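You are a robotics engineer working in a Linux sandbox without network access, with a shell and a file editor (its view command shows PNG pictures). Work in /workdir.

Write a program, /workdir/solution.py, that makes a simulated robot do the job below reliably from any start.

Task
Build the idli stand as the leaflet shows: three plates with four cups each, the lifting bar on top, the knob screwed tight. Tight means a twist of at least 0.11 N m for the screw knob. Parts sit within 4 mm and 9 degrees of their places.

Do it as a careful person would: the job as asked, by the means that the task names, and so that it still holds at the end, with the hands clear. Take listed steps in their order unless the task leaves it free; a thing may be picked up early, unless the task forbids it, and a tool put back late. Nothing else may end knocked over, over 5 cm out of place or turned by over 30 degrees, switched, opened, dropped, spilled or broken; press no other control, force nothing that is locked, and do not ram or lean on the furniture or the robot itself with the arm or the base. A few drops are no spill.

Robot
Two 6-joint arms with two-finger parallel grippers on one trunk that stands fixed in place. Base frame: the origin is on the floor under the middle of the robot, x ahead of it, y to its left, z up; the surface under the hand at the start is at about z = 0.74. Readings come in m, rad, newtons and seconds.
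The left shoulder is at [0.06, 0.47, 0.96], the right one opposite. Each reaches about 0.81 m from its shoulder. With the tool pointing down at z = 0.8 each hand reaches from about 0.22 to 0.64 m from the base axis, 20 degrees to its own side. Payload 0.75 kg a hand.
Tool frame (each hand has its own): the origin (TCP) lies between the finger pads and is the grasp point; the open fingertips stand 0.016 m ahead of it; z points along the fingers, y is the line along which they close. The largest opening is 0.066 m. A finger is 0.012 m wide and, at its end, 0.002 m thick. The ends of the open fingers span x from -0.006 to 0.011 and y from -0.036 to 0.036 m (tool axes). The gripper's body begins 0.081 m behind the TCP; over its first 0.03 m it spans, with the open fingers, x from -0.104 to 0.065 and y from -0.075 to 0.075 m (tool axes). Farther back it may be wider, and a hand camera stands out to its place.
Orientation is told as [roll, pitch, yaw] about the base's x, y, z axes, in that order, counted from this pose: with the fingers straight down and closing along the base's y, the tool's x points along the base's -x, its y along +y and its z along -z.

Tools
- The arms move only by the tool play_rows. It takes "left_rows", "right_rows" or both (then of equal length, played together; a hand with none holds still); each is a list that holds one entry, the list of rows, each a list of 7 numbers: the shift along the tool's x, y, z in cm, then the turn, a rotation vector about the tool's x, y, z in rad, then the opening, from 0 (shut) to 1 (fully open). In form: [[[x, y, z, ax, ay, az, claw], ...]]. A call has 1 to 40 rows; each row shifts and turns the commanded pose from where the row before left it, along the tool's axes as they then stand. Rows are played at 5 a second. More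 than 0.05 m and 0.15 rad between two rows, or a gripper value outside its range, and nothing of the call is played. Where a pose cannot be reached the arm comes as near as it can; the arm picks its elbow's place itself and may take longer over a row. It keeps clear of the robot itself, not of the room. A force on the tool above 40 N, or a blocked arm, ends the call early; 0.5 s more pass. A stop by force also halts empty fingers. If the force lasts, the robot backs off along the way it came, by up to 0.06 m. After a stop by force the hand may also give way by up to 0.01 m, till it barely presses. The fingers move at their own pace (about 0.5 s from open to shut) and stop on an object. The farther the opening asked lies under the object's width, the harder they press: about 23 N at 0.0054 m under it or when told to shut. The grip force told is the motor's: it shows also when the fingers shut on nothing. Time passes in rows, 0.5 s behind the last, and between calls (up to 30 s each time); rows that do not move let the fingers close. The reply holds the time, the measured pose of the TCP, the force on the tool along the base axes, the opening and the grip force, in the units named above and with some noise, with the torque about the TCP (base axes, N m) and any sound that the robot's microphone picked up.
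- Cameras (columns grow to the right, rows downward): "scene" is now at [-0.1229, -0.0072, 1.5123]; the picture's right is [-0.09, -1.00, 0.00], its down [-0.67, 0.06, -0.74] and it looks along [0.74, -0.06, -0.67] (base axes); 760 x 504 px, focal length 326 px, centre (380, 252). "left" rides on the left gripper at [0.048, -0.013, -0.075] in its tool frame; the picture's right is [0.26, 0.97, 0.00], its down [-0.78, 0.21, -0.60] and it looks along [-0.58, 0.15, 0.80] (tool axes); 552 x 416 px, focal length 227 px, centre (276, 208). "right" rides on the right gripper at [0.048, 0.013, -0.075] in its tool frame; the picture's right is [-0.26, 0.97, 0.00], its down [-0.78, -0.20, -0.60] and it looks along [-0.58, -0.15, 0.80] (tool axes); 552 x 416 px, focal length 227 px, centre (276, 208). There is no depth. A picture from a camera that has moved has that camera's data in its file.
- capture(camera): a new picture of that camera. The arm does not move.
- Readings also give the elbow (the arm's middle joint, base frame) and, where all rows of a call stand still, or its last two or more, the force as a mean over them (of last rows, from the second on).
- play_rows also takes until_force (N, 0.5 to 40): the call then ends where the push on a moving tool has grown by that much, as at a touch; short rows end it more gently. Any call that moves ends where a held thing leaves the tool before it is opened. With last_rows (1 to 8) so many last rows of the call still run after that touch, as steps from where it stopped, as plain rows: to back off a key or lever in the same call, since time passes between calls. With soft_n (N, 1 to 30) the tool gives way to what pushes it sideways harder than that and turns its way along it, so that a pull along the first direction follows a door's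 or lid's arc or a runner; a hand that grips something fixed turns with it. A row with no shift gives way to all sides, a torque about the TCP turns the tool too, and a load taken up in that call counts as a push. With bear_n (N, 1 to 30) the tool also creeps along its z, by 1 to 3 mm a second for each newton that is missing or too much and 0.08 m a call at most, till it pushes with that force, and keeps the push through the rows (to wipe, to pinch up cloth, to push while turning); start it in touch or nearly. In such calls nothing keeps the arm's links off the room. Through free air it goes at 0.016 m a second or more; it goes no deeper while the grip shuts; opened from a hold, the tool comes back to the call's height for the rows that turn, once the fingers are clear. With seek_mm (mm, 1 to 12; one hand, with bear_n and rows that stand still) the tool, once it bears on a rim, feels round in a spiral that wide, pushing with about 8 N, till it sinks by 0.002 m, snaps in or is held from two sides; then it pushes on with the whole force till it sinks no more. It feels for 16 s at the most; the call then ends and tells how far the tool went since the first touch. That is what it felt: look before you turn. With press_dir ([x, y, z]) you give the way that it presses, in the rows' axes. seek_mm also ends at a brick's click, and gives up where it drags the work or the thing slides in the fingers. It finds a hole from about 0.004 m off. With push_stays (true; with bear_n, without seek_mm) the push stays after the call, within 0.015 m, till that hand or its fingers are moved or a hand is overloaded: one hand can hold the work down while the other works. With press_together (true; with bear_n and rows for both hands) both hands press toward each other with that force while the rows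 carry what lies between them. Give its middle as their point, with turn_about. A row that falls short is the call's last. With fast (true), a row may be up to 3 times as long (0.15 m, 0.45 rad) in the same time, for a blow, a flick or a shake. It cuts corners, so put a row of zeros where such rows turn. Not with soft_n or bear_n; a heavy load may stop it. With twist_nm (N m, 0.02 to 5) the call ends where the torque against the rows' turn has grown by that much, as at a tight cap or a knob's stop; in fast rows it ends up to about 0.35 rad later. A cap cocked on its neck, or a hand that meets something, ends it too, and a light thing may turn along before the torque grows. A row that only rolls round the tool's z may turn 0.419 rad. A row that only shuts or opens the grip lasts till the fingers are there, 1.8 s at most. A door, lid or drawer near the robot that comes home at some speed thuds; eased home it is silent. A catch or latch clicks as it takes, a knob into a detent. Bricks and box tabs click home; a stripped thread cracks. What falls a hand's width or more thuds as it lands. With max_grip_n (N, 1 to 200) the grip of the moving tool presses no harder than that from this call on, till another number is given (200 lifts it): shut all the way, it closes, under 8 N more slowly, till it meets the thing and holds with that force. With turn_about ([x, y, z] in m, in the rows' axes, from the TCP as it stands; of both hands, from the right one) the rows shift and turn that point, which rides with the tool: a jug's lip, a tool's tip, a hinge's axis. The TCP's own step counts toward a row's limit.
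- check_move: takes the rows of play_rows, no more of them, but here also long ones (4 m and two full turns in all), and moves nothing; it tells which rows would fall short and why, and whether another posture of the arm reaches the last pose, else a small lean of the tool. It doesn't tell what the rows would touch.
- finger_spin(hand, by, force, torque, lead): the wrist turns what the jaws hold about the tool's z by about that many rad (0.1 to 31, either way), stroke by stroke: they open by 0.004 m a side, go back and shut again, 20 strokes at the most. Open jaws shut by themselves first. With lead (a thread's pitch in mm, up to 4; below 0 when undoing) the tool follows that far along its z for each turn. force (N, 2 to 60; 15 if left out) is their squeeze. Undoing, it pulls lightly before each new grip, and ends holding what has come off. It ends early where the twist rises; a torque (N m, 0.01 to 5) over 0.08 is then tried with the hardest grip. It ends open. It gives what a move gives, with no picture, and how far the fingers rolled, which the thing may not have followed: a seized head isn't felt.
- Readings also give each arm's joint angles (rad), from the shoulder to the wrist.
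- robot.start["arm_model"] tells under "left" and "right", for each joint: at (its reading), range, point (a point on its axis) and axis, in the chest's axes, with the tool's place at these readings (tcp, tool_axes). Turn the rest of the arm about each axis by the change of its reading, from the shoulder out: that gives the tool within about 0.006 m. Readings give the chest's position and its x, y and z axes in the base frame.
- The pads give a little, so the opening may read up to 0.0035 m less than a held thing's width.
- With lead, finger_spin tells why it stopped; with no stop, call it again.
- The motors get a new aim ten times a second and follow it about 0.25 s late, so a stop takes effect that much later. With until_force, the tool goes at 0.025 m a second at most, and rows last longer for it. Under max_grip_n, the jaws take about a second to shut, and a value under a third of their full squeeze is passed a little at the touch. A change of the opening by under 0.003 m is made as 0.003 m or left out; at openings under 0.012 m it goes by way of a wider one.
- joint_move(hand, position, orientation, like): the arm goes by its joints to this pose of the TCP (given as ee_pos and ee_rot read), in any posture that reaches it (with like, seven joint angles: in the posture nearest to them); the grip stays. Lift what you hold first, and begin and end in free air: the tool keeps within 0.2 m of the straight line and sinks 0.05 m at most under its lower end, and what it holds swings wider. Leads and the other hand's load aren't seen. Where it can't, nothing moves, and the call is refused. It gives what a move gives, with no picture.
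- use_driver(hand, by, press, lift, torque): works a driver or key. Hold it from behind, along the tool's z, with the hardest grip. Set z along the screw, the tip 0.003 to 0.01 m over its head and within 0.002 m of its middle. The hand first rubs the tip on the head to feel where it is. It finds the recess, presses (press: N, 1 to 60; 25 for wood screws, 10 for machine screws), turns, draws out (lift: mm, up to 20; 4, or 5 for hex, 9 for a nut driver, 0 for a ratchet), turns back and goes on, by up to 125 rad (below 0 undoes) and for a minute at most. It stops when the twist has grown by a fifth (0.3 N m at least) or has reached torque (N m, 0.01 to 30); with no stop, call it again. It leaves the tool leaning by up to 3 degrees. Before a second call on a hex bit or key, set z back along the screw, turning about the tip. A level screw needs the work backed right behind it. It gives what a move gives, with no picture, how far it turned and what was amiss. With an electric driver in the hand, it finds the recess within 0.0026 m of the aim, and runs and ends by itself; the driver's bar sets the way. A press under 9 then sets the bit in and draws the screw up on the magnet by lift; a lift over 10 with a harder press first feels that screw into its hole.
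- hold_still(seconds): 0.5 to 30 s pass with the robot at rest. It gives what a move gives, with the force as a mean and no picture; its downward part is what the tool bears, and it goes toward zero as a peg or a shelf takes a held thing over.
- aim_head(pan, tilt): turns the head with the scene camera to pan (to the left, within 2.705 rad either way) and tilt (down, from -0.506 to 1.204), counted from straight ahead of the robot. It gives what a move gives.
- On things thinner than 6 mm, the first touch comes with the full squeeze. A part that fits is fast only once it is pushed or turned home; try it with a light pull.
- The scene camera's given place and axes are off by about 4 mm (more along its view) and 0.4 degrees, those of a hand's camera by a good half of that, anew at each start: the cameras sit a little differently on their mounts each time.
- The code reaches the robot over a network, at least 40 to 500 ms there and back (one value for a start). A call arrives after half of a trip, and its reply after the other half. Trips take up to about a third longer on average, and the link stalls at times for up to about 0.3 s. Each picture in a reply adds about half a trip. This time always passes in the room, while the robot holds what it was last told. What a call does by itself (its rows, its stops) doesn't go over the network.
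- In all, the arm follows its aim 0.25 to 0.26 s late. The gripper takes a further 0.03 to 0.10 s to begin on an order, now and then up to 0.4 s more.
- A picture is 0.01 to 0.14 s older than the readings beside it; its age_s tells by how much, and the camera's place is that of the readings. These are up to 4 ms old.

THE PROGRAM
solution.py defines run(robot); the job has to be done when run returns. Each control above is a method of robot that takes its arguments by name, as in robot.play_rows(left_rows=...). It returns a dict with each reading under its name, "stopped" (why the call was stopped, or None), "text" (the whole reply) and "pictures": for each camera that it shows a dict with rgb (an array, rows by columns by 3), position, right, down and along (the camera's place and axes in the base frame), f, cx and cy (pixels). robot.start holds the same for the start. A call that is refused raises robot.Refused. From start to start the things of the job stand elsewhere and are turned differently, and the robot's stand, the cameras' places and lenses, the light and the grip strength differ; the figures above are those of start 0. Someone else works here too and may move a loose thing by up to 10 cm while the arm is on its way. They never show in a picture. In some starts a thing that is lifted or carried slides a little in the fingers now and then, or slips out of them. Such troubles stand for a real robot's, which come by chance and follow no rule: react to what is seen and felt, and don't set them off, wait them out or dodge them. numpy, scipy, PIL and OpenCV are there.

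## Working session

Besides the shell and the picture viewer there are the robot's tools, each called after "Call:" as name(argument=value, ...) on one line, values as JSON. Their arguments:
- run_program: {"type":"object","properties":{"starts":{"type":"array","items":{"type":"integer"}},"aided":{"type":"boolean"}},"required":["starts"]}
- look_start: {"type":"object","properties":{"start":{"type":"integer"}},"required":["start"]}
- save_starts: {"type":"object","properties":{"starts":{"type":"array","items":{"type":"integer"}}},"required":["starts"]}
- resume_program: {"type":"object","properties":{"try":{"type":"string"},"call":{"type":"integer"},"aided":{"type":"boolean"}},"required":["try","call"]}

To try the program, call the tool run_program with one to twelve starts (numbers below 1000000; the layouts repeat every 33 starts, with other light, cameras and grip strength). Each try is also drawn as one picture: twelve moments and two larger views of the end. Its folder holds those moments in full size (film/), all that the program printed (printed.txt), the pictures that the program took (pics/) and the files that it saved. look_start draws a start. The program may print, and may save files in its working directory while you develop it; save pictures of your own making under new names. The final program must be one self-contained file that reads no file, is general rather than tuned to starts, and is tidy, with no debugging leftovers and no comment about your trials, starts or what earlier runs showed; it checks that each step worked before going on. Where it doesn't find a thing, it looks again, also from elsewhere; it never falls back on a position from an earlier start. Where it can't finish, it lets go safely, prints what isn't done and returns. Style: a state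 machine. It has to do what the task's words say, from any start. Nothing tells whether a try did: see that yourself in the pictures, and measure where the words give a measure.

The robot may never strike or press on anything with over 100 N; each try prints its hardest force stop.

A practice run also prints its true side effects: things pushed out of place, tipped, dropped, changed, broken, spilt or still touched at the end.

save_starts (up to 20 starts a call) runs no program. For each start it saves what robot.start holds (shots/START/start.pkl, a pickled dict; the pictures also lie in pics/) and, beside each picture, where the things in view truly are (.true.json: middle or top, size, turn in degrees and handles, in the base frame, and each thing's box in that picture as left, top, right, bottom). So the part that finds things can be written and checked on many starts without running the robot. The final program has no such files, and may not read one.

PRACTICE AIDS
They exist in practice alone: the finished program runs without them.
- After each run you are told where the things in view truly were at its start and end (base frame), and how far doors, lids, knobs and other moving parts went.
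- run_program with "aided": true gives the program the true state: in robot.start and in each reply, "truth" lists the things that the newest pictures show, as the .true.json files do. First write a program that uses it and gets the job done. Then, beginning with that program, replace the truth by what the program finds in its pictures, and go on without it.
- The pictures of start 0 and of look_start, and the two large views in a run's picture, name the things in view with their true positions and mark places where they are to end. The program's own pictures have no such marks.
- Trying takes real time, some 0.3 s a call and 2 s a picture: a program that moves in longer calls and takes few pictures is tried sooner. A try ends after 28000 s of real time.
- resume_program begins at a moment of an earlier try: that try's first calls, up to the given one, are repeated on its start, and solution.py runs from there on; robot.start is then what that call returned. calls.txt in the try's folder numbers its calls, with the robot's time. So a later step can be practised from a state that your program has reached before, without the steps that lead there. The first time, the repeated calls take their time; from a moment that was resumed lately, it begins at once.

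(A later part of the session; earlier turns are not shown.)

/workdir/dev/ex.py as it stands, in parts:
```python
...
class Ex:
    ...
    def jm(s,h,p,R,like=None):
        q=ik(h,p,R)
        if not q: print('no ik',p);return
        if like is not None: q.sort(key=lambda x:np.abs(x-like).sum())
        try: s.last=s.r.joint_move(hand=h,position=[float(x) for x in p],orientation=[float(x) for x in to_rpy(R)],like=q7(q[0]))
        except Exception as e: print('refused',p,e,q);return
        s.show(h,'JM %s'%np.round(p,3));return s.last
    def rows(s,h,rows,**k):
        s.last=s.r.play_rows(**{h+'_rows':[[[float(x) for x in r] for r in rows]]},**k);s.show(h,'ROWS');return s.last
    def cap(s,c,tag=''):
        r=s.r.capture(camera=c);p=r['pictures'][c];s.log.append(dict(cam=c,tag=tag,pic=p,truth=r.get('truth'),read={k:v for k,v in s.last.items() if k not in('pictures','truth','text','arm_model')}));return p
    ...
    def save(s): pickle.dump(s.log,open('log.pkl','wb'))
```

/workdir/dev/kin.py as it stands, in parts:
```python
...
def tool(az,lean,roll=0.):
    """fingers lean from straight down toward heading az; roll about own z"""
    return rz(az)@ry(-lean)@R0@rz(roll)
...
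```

View /workdir/tmp/a.png

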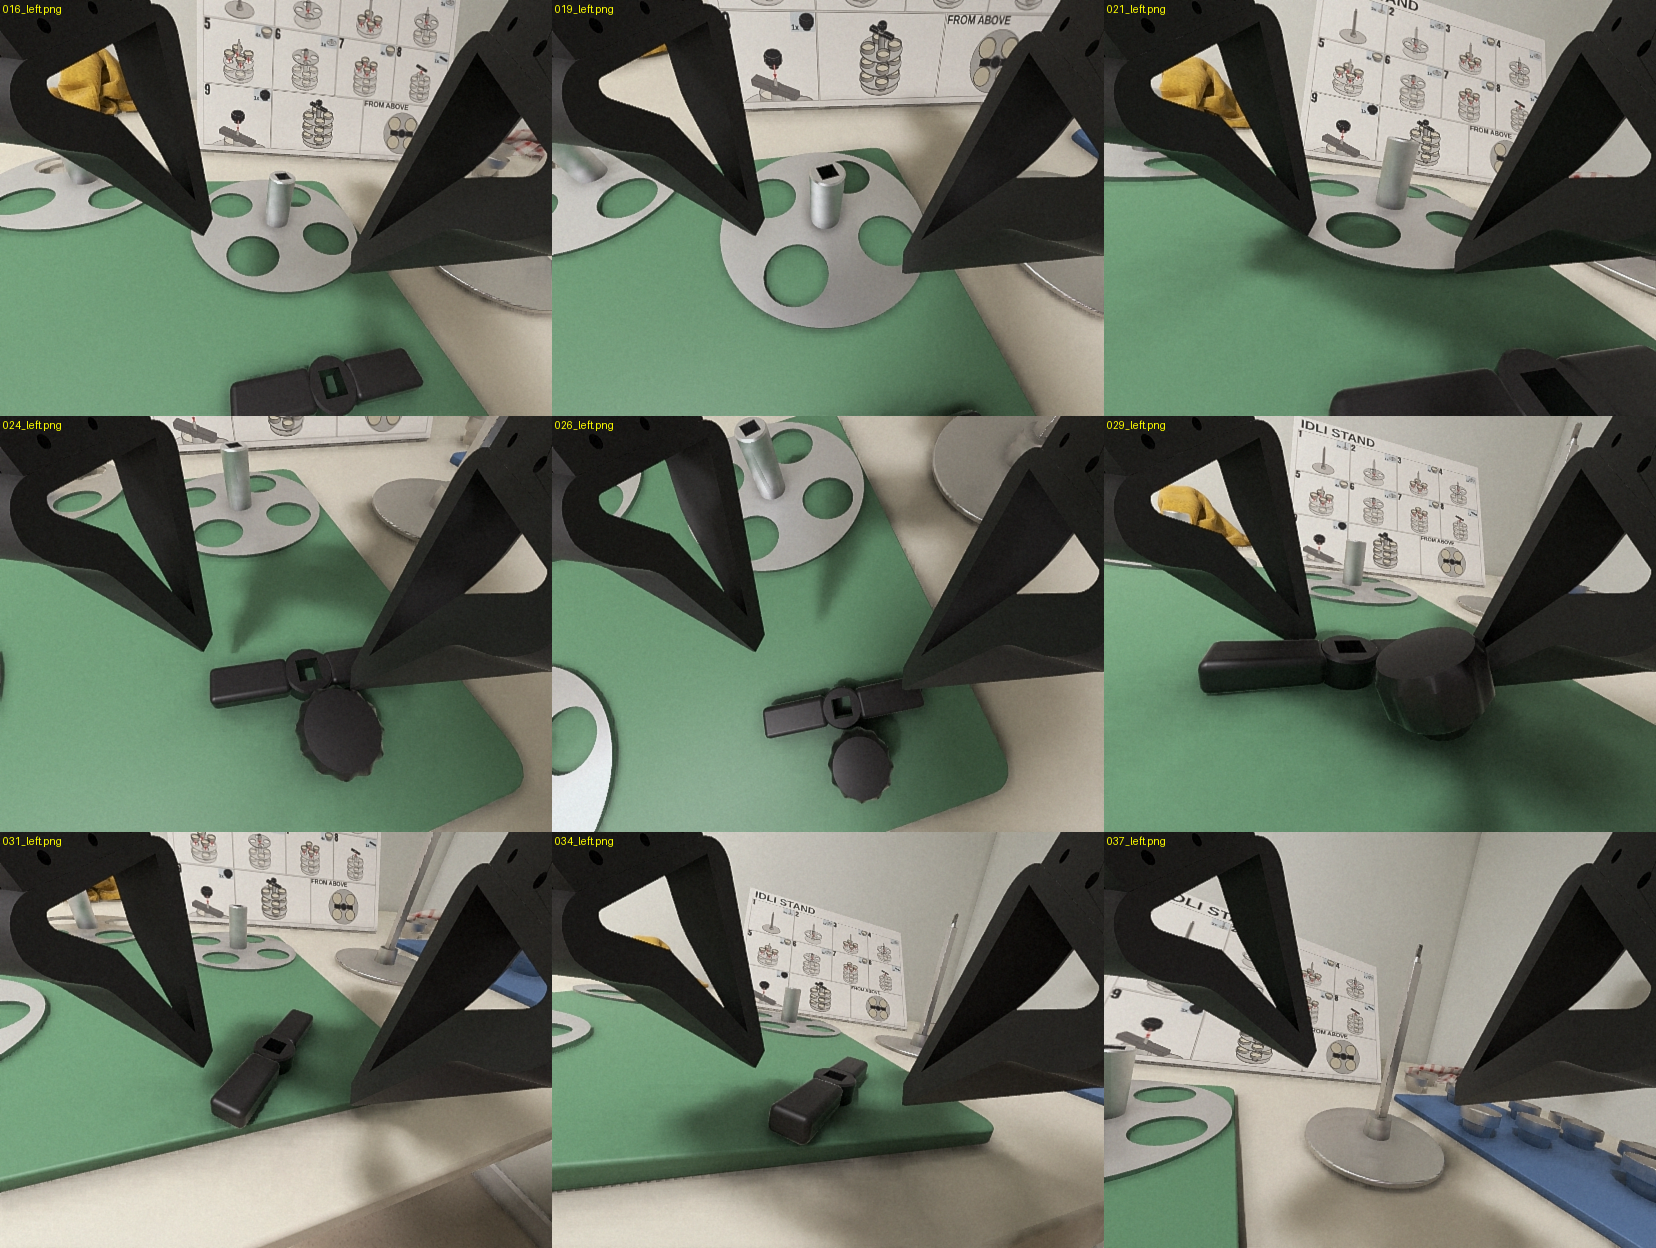

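View /workdir/tmp/b.png

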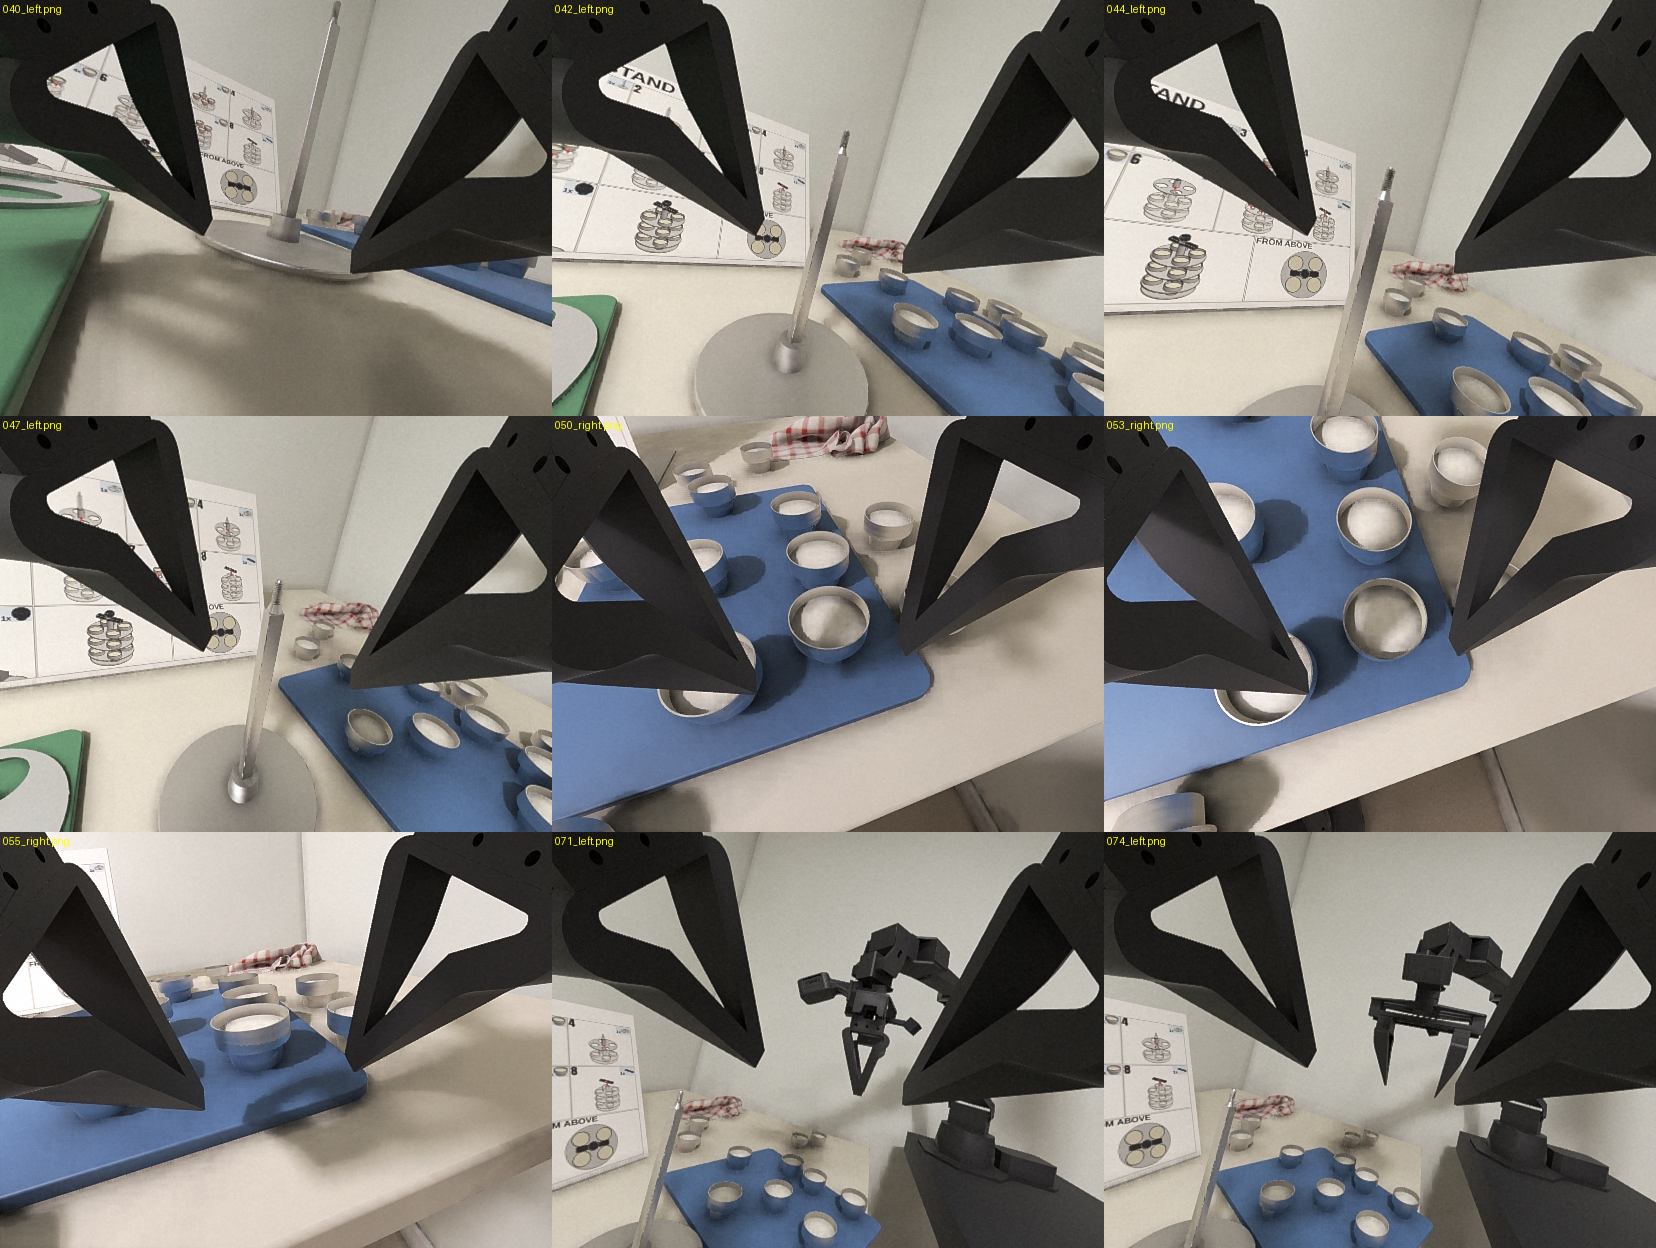

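```bash
cd /workdir; cat > dev/zoom.py <<'E'
import sys
from PIL import Image,ImageDraw
# zoom.py out scale file x0 y0 x1 y1 [file ...]  (coordinates in the picture turned by 180 for hand cameras)
out=sys.argv[1];sc=int(sys.argv[2]);a=sys.argv[3:];ims=[]
for i in range(0,len(a),5):
    m=Image.open(a[i]).convert('RGB')
    if m.size==(552,416): m=m.rotate(180)
    b=[int(x) for x in a[i+1:i+5]];m=m.crop(b);m=m.resize((m.width*sc,m.height*sc),Image.BICUBIC);d=ImageDraw.Draw(m)
    for x in range((b[0]+9)//10*10,b[2],10): d.line([((x-b[0]+.5)*sc,0),((x-b[0]+.5)*sc,6)],fill=(255,0,0)); d.text(((x-b[0])*sc,8),str(x),fill=(255,0,0))
    for y in range((b[1]+9)//10*10,b[3],10): d.line([(0,(y-b[1]+.5)*sc),(6,(y-b[1]+.5)*sc)],fill=(255,0,0)); d.text((8,(y-b[1])*sc),str(y),fill=(255,0,0))
    ims.append(m)
W=Image.new('RGB',(sum(m.width for m in ims),max(m.height for m in ims)));x=0
for m in ims: W.paste(m,(x,0));x+=m.width
W.save(out)
E
cd runs/005_start0/pics; python3 /workdir/dev/zoom.py /workdir/tmp/a.png 8 044_left.png 255 155 315 275  047_left.png 245 155 305 275  019_left.png 240 140 320 260;  python3 /workdir/dev/zoom.py /workdir/tmp/b.png 7 055_right.png 195 160 305 250  050_right.png 220 150 335 260; python3 /workdir/dev/zoom.py /workdir/tmp/c.png 6 071_left.png 235 80 385 275  074_left.png 255 80 395 275
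```

```text
(no output)
```

View /workdir/tmp/a.png

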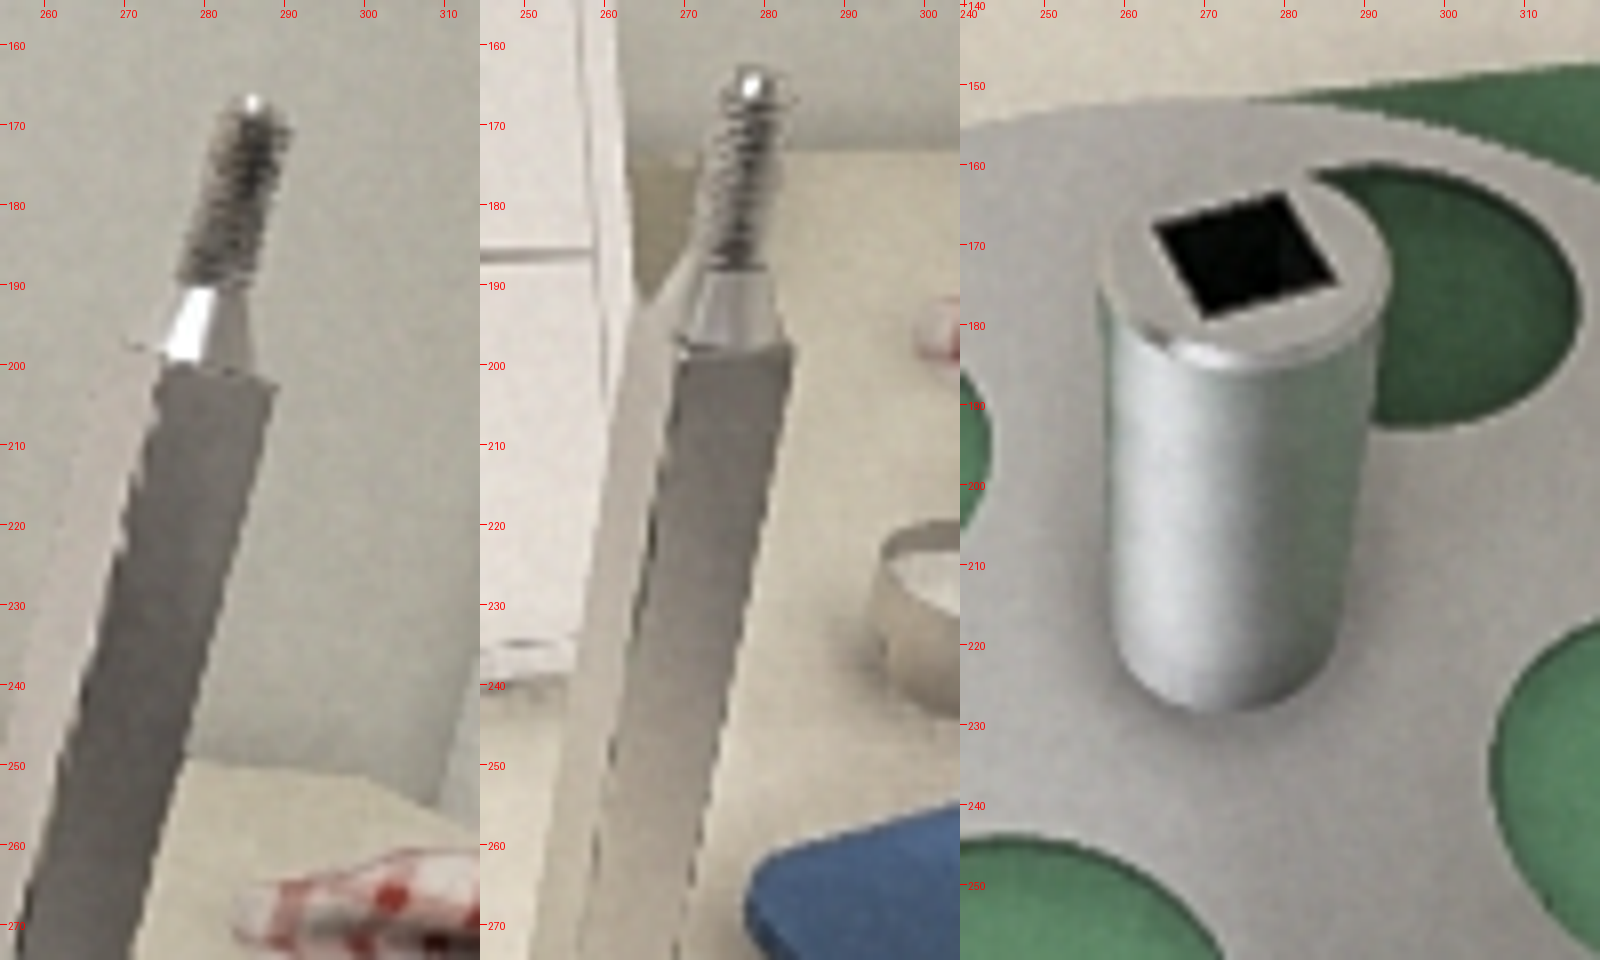

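View /workdir/tmp/b.png

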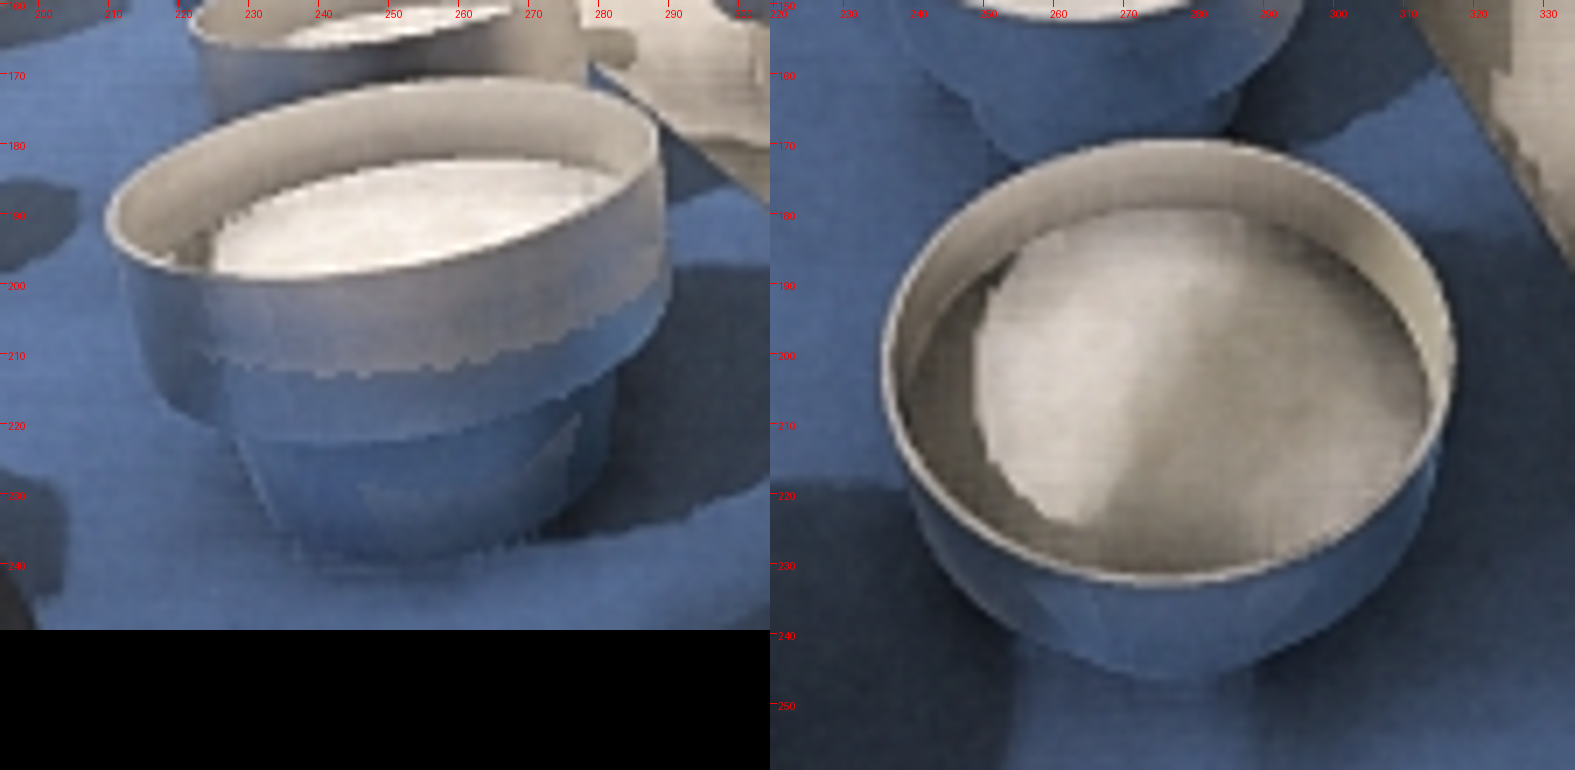

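View /workdir/tmp/c.png

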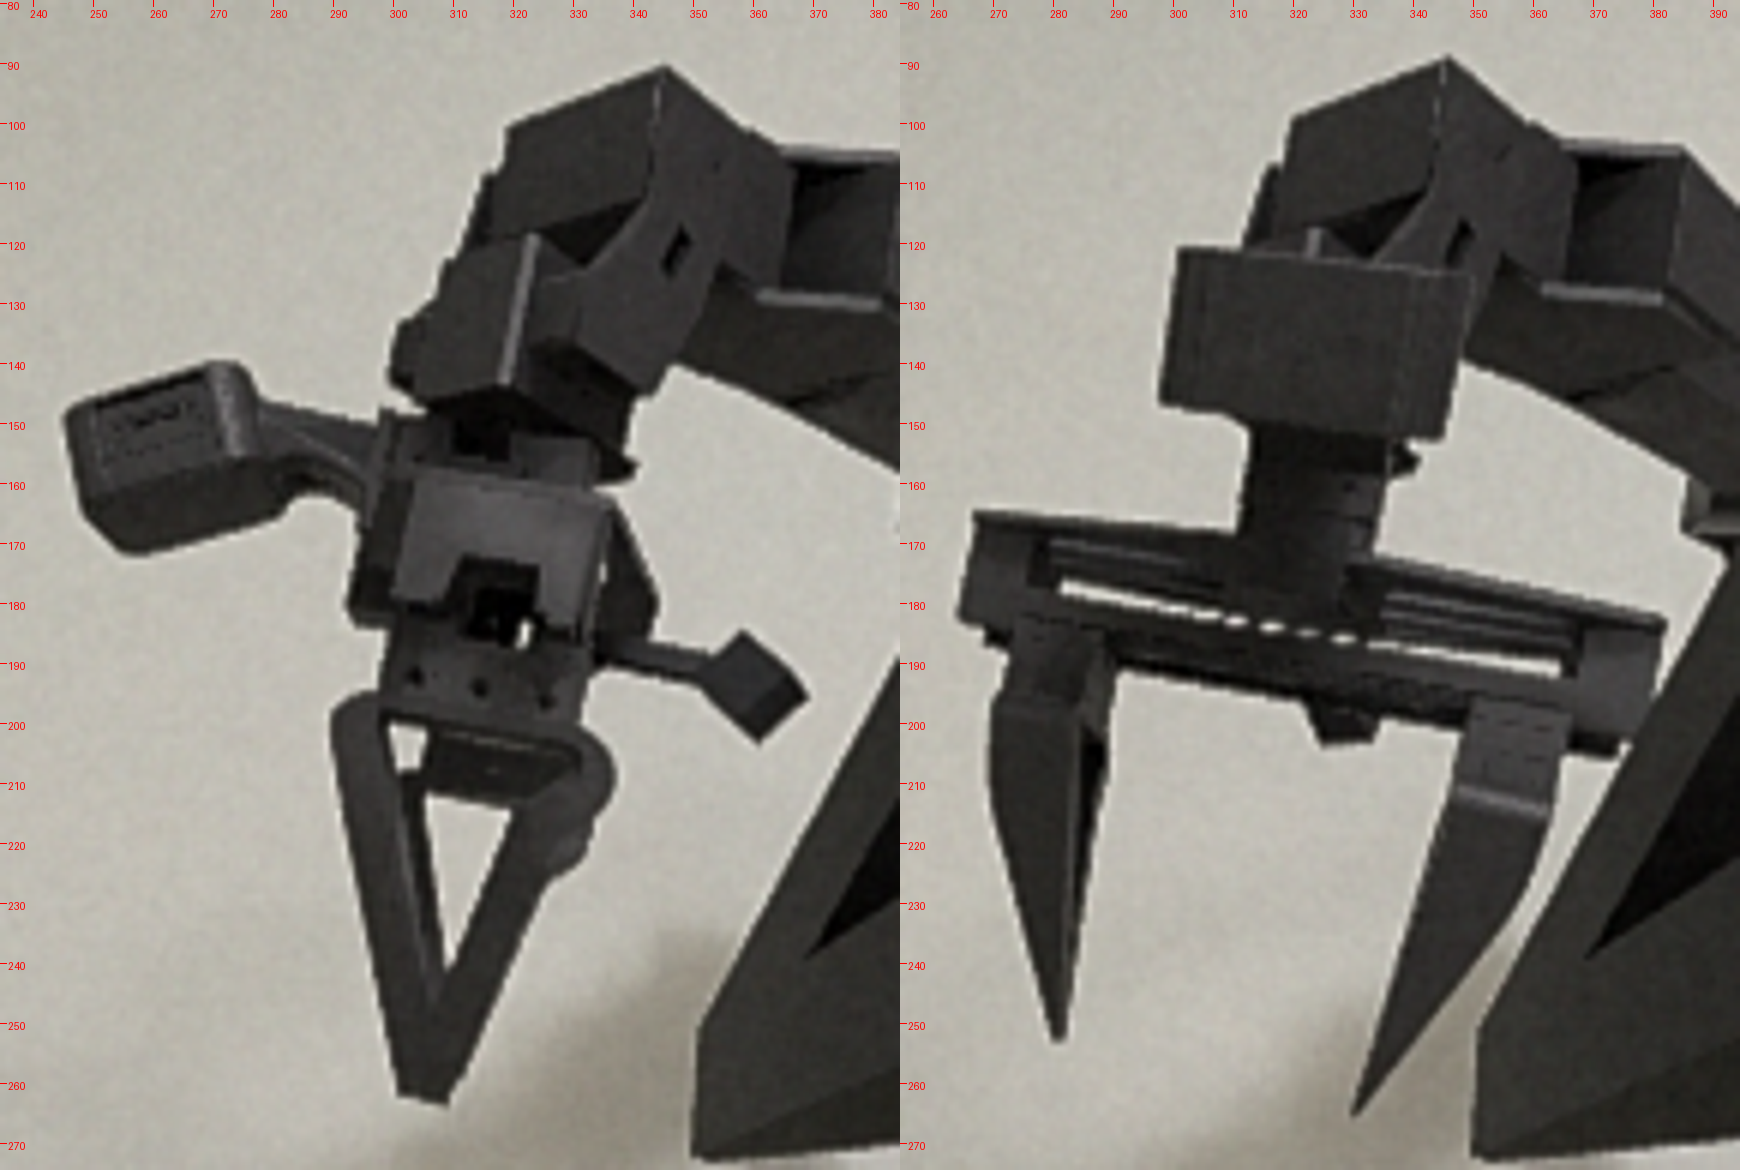

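```bash
cd /workdir; cat > solution.py <<'E'
import sys,os,pickle,time
sys.path.insert(0,'/workdir/dev')
from ex import *
def run(robot):
    e=Ex(robot);e.show=lambda *a:None
    e.rows('left',[[1,0,-3,0,0,0,1]]*3)
    e.jm('left',[.27,.45,1.08],tool(0,0))
    e.jm('right',[.27,-.45,1.08],tool(0,0))
    e.last=robot.aim_head(pan=0.,tilt=.85)
    e.cap('scene')
    e.jm('left',[.42,.25,1.0],tool(-.3,-.45));e.cap('left')
    e.jm('right',[.42,-.28,1.0],tool(.3,-.45));e.cap('right')
    e.save()
E
```

```text
(no output)
```

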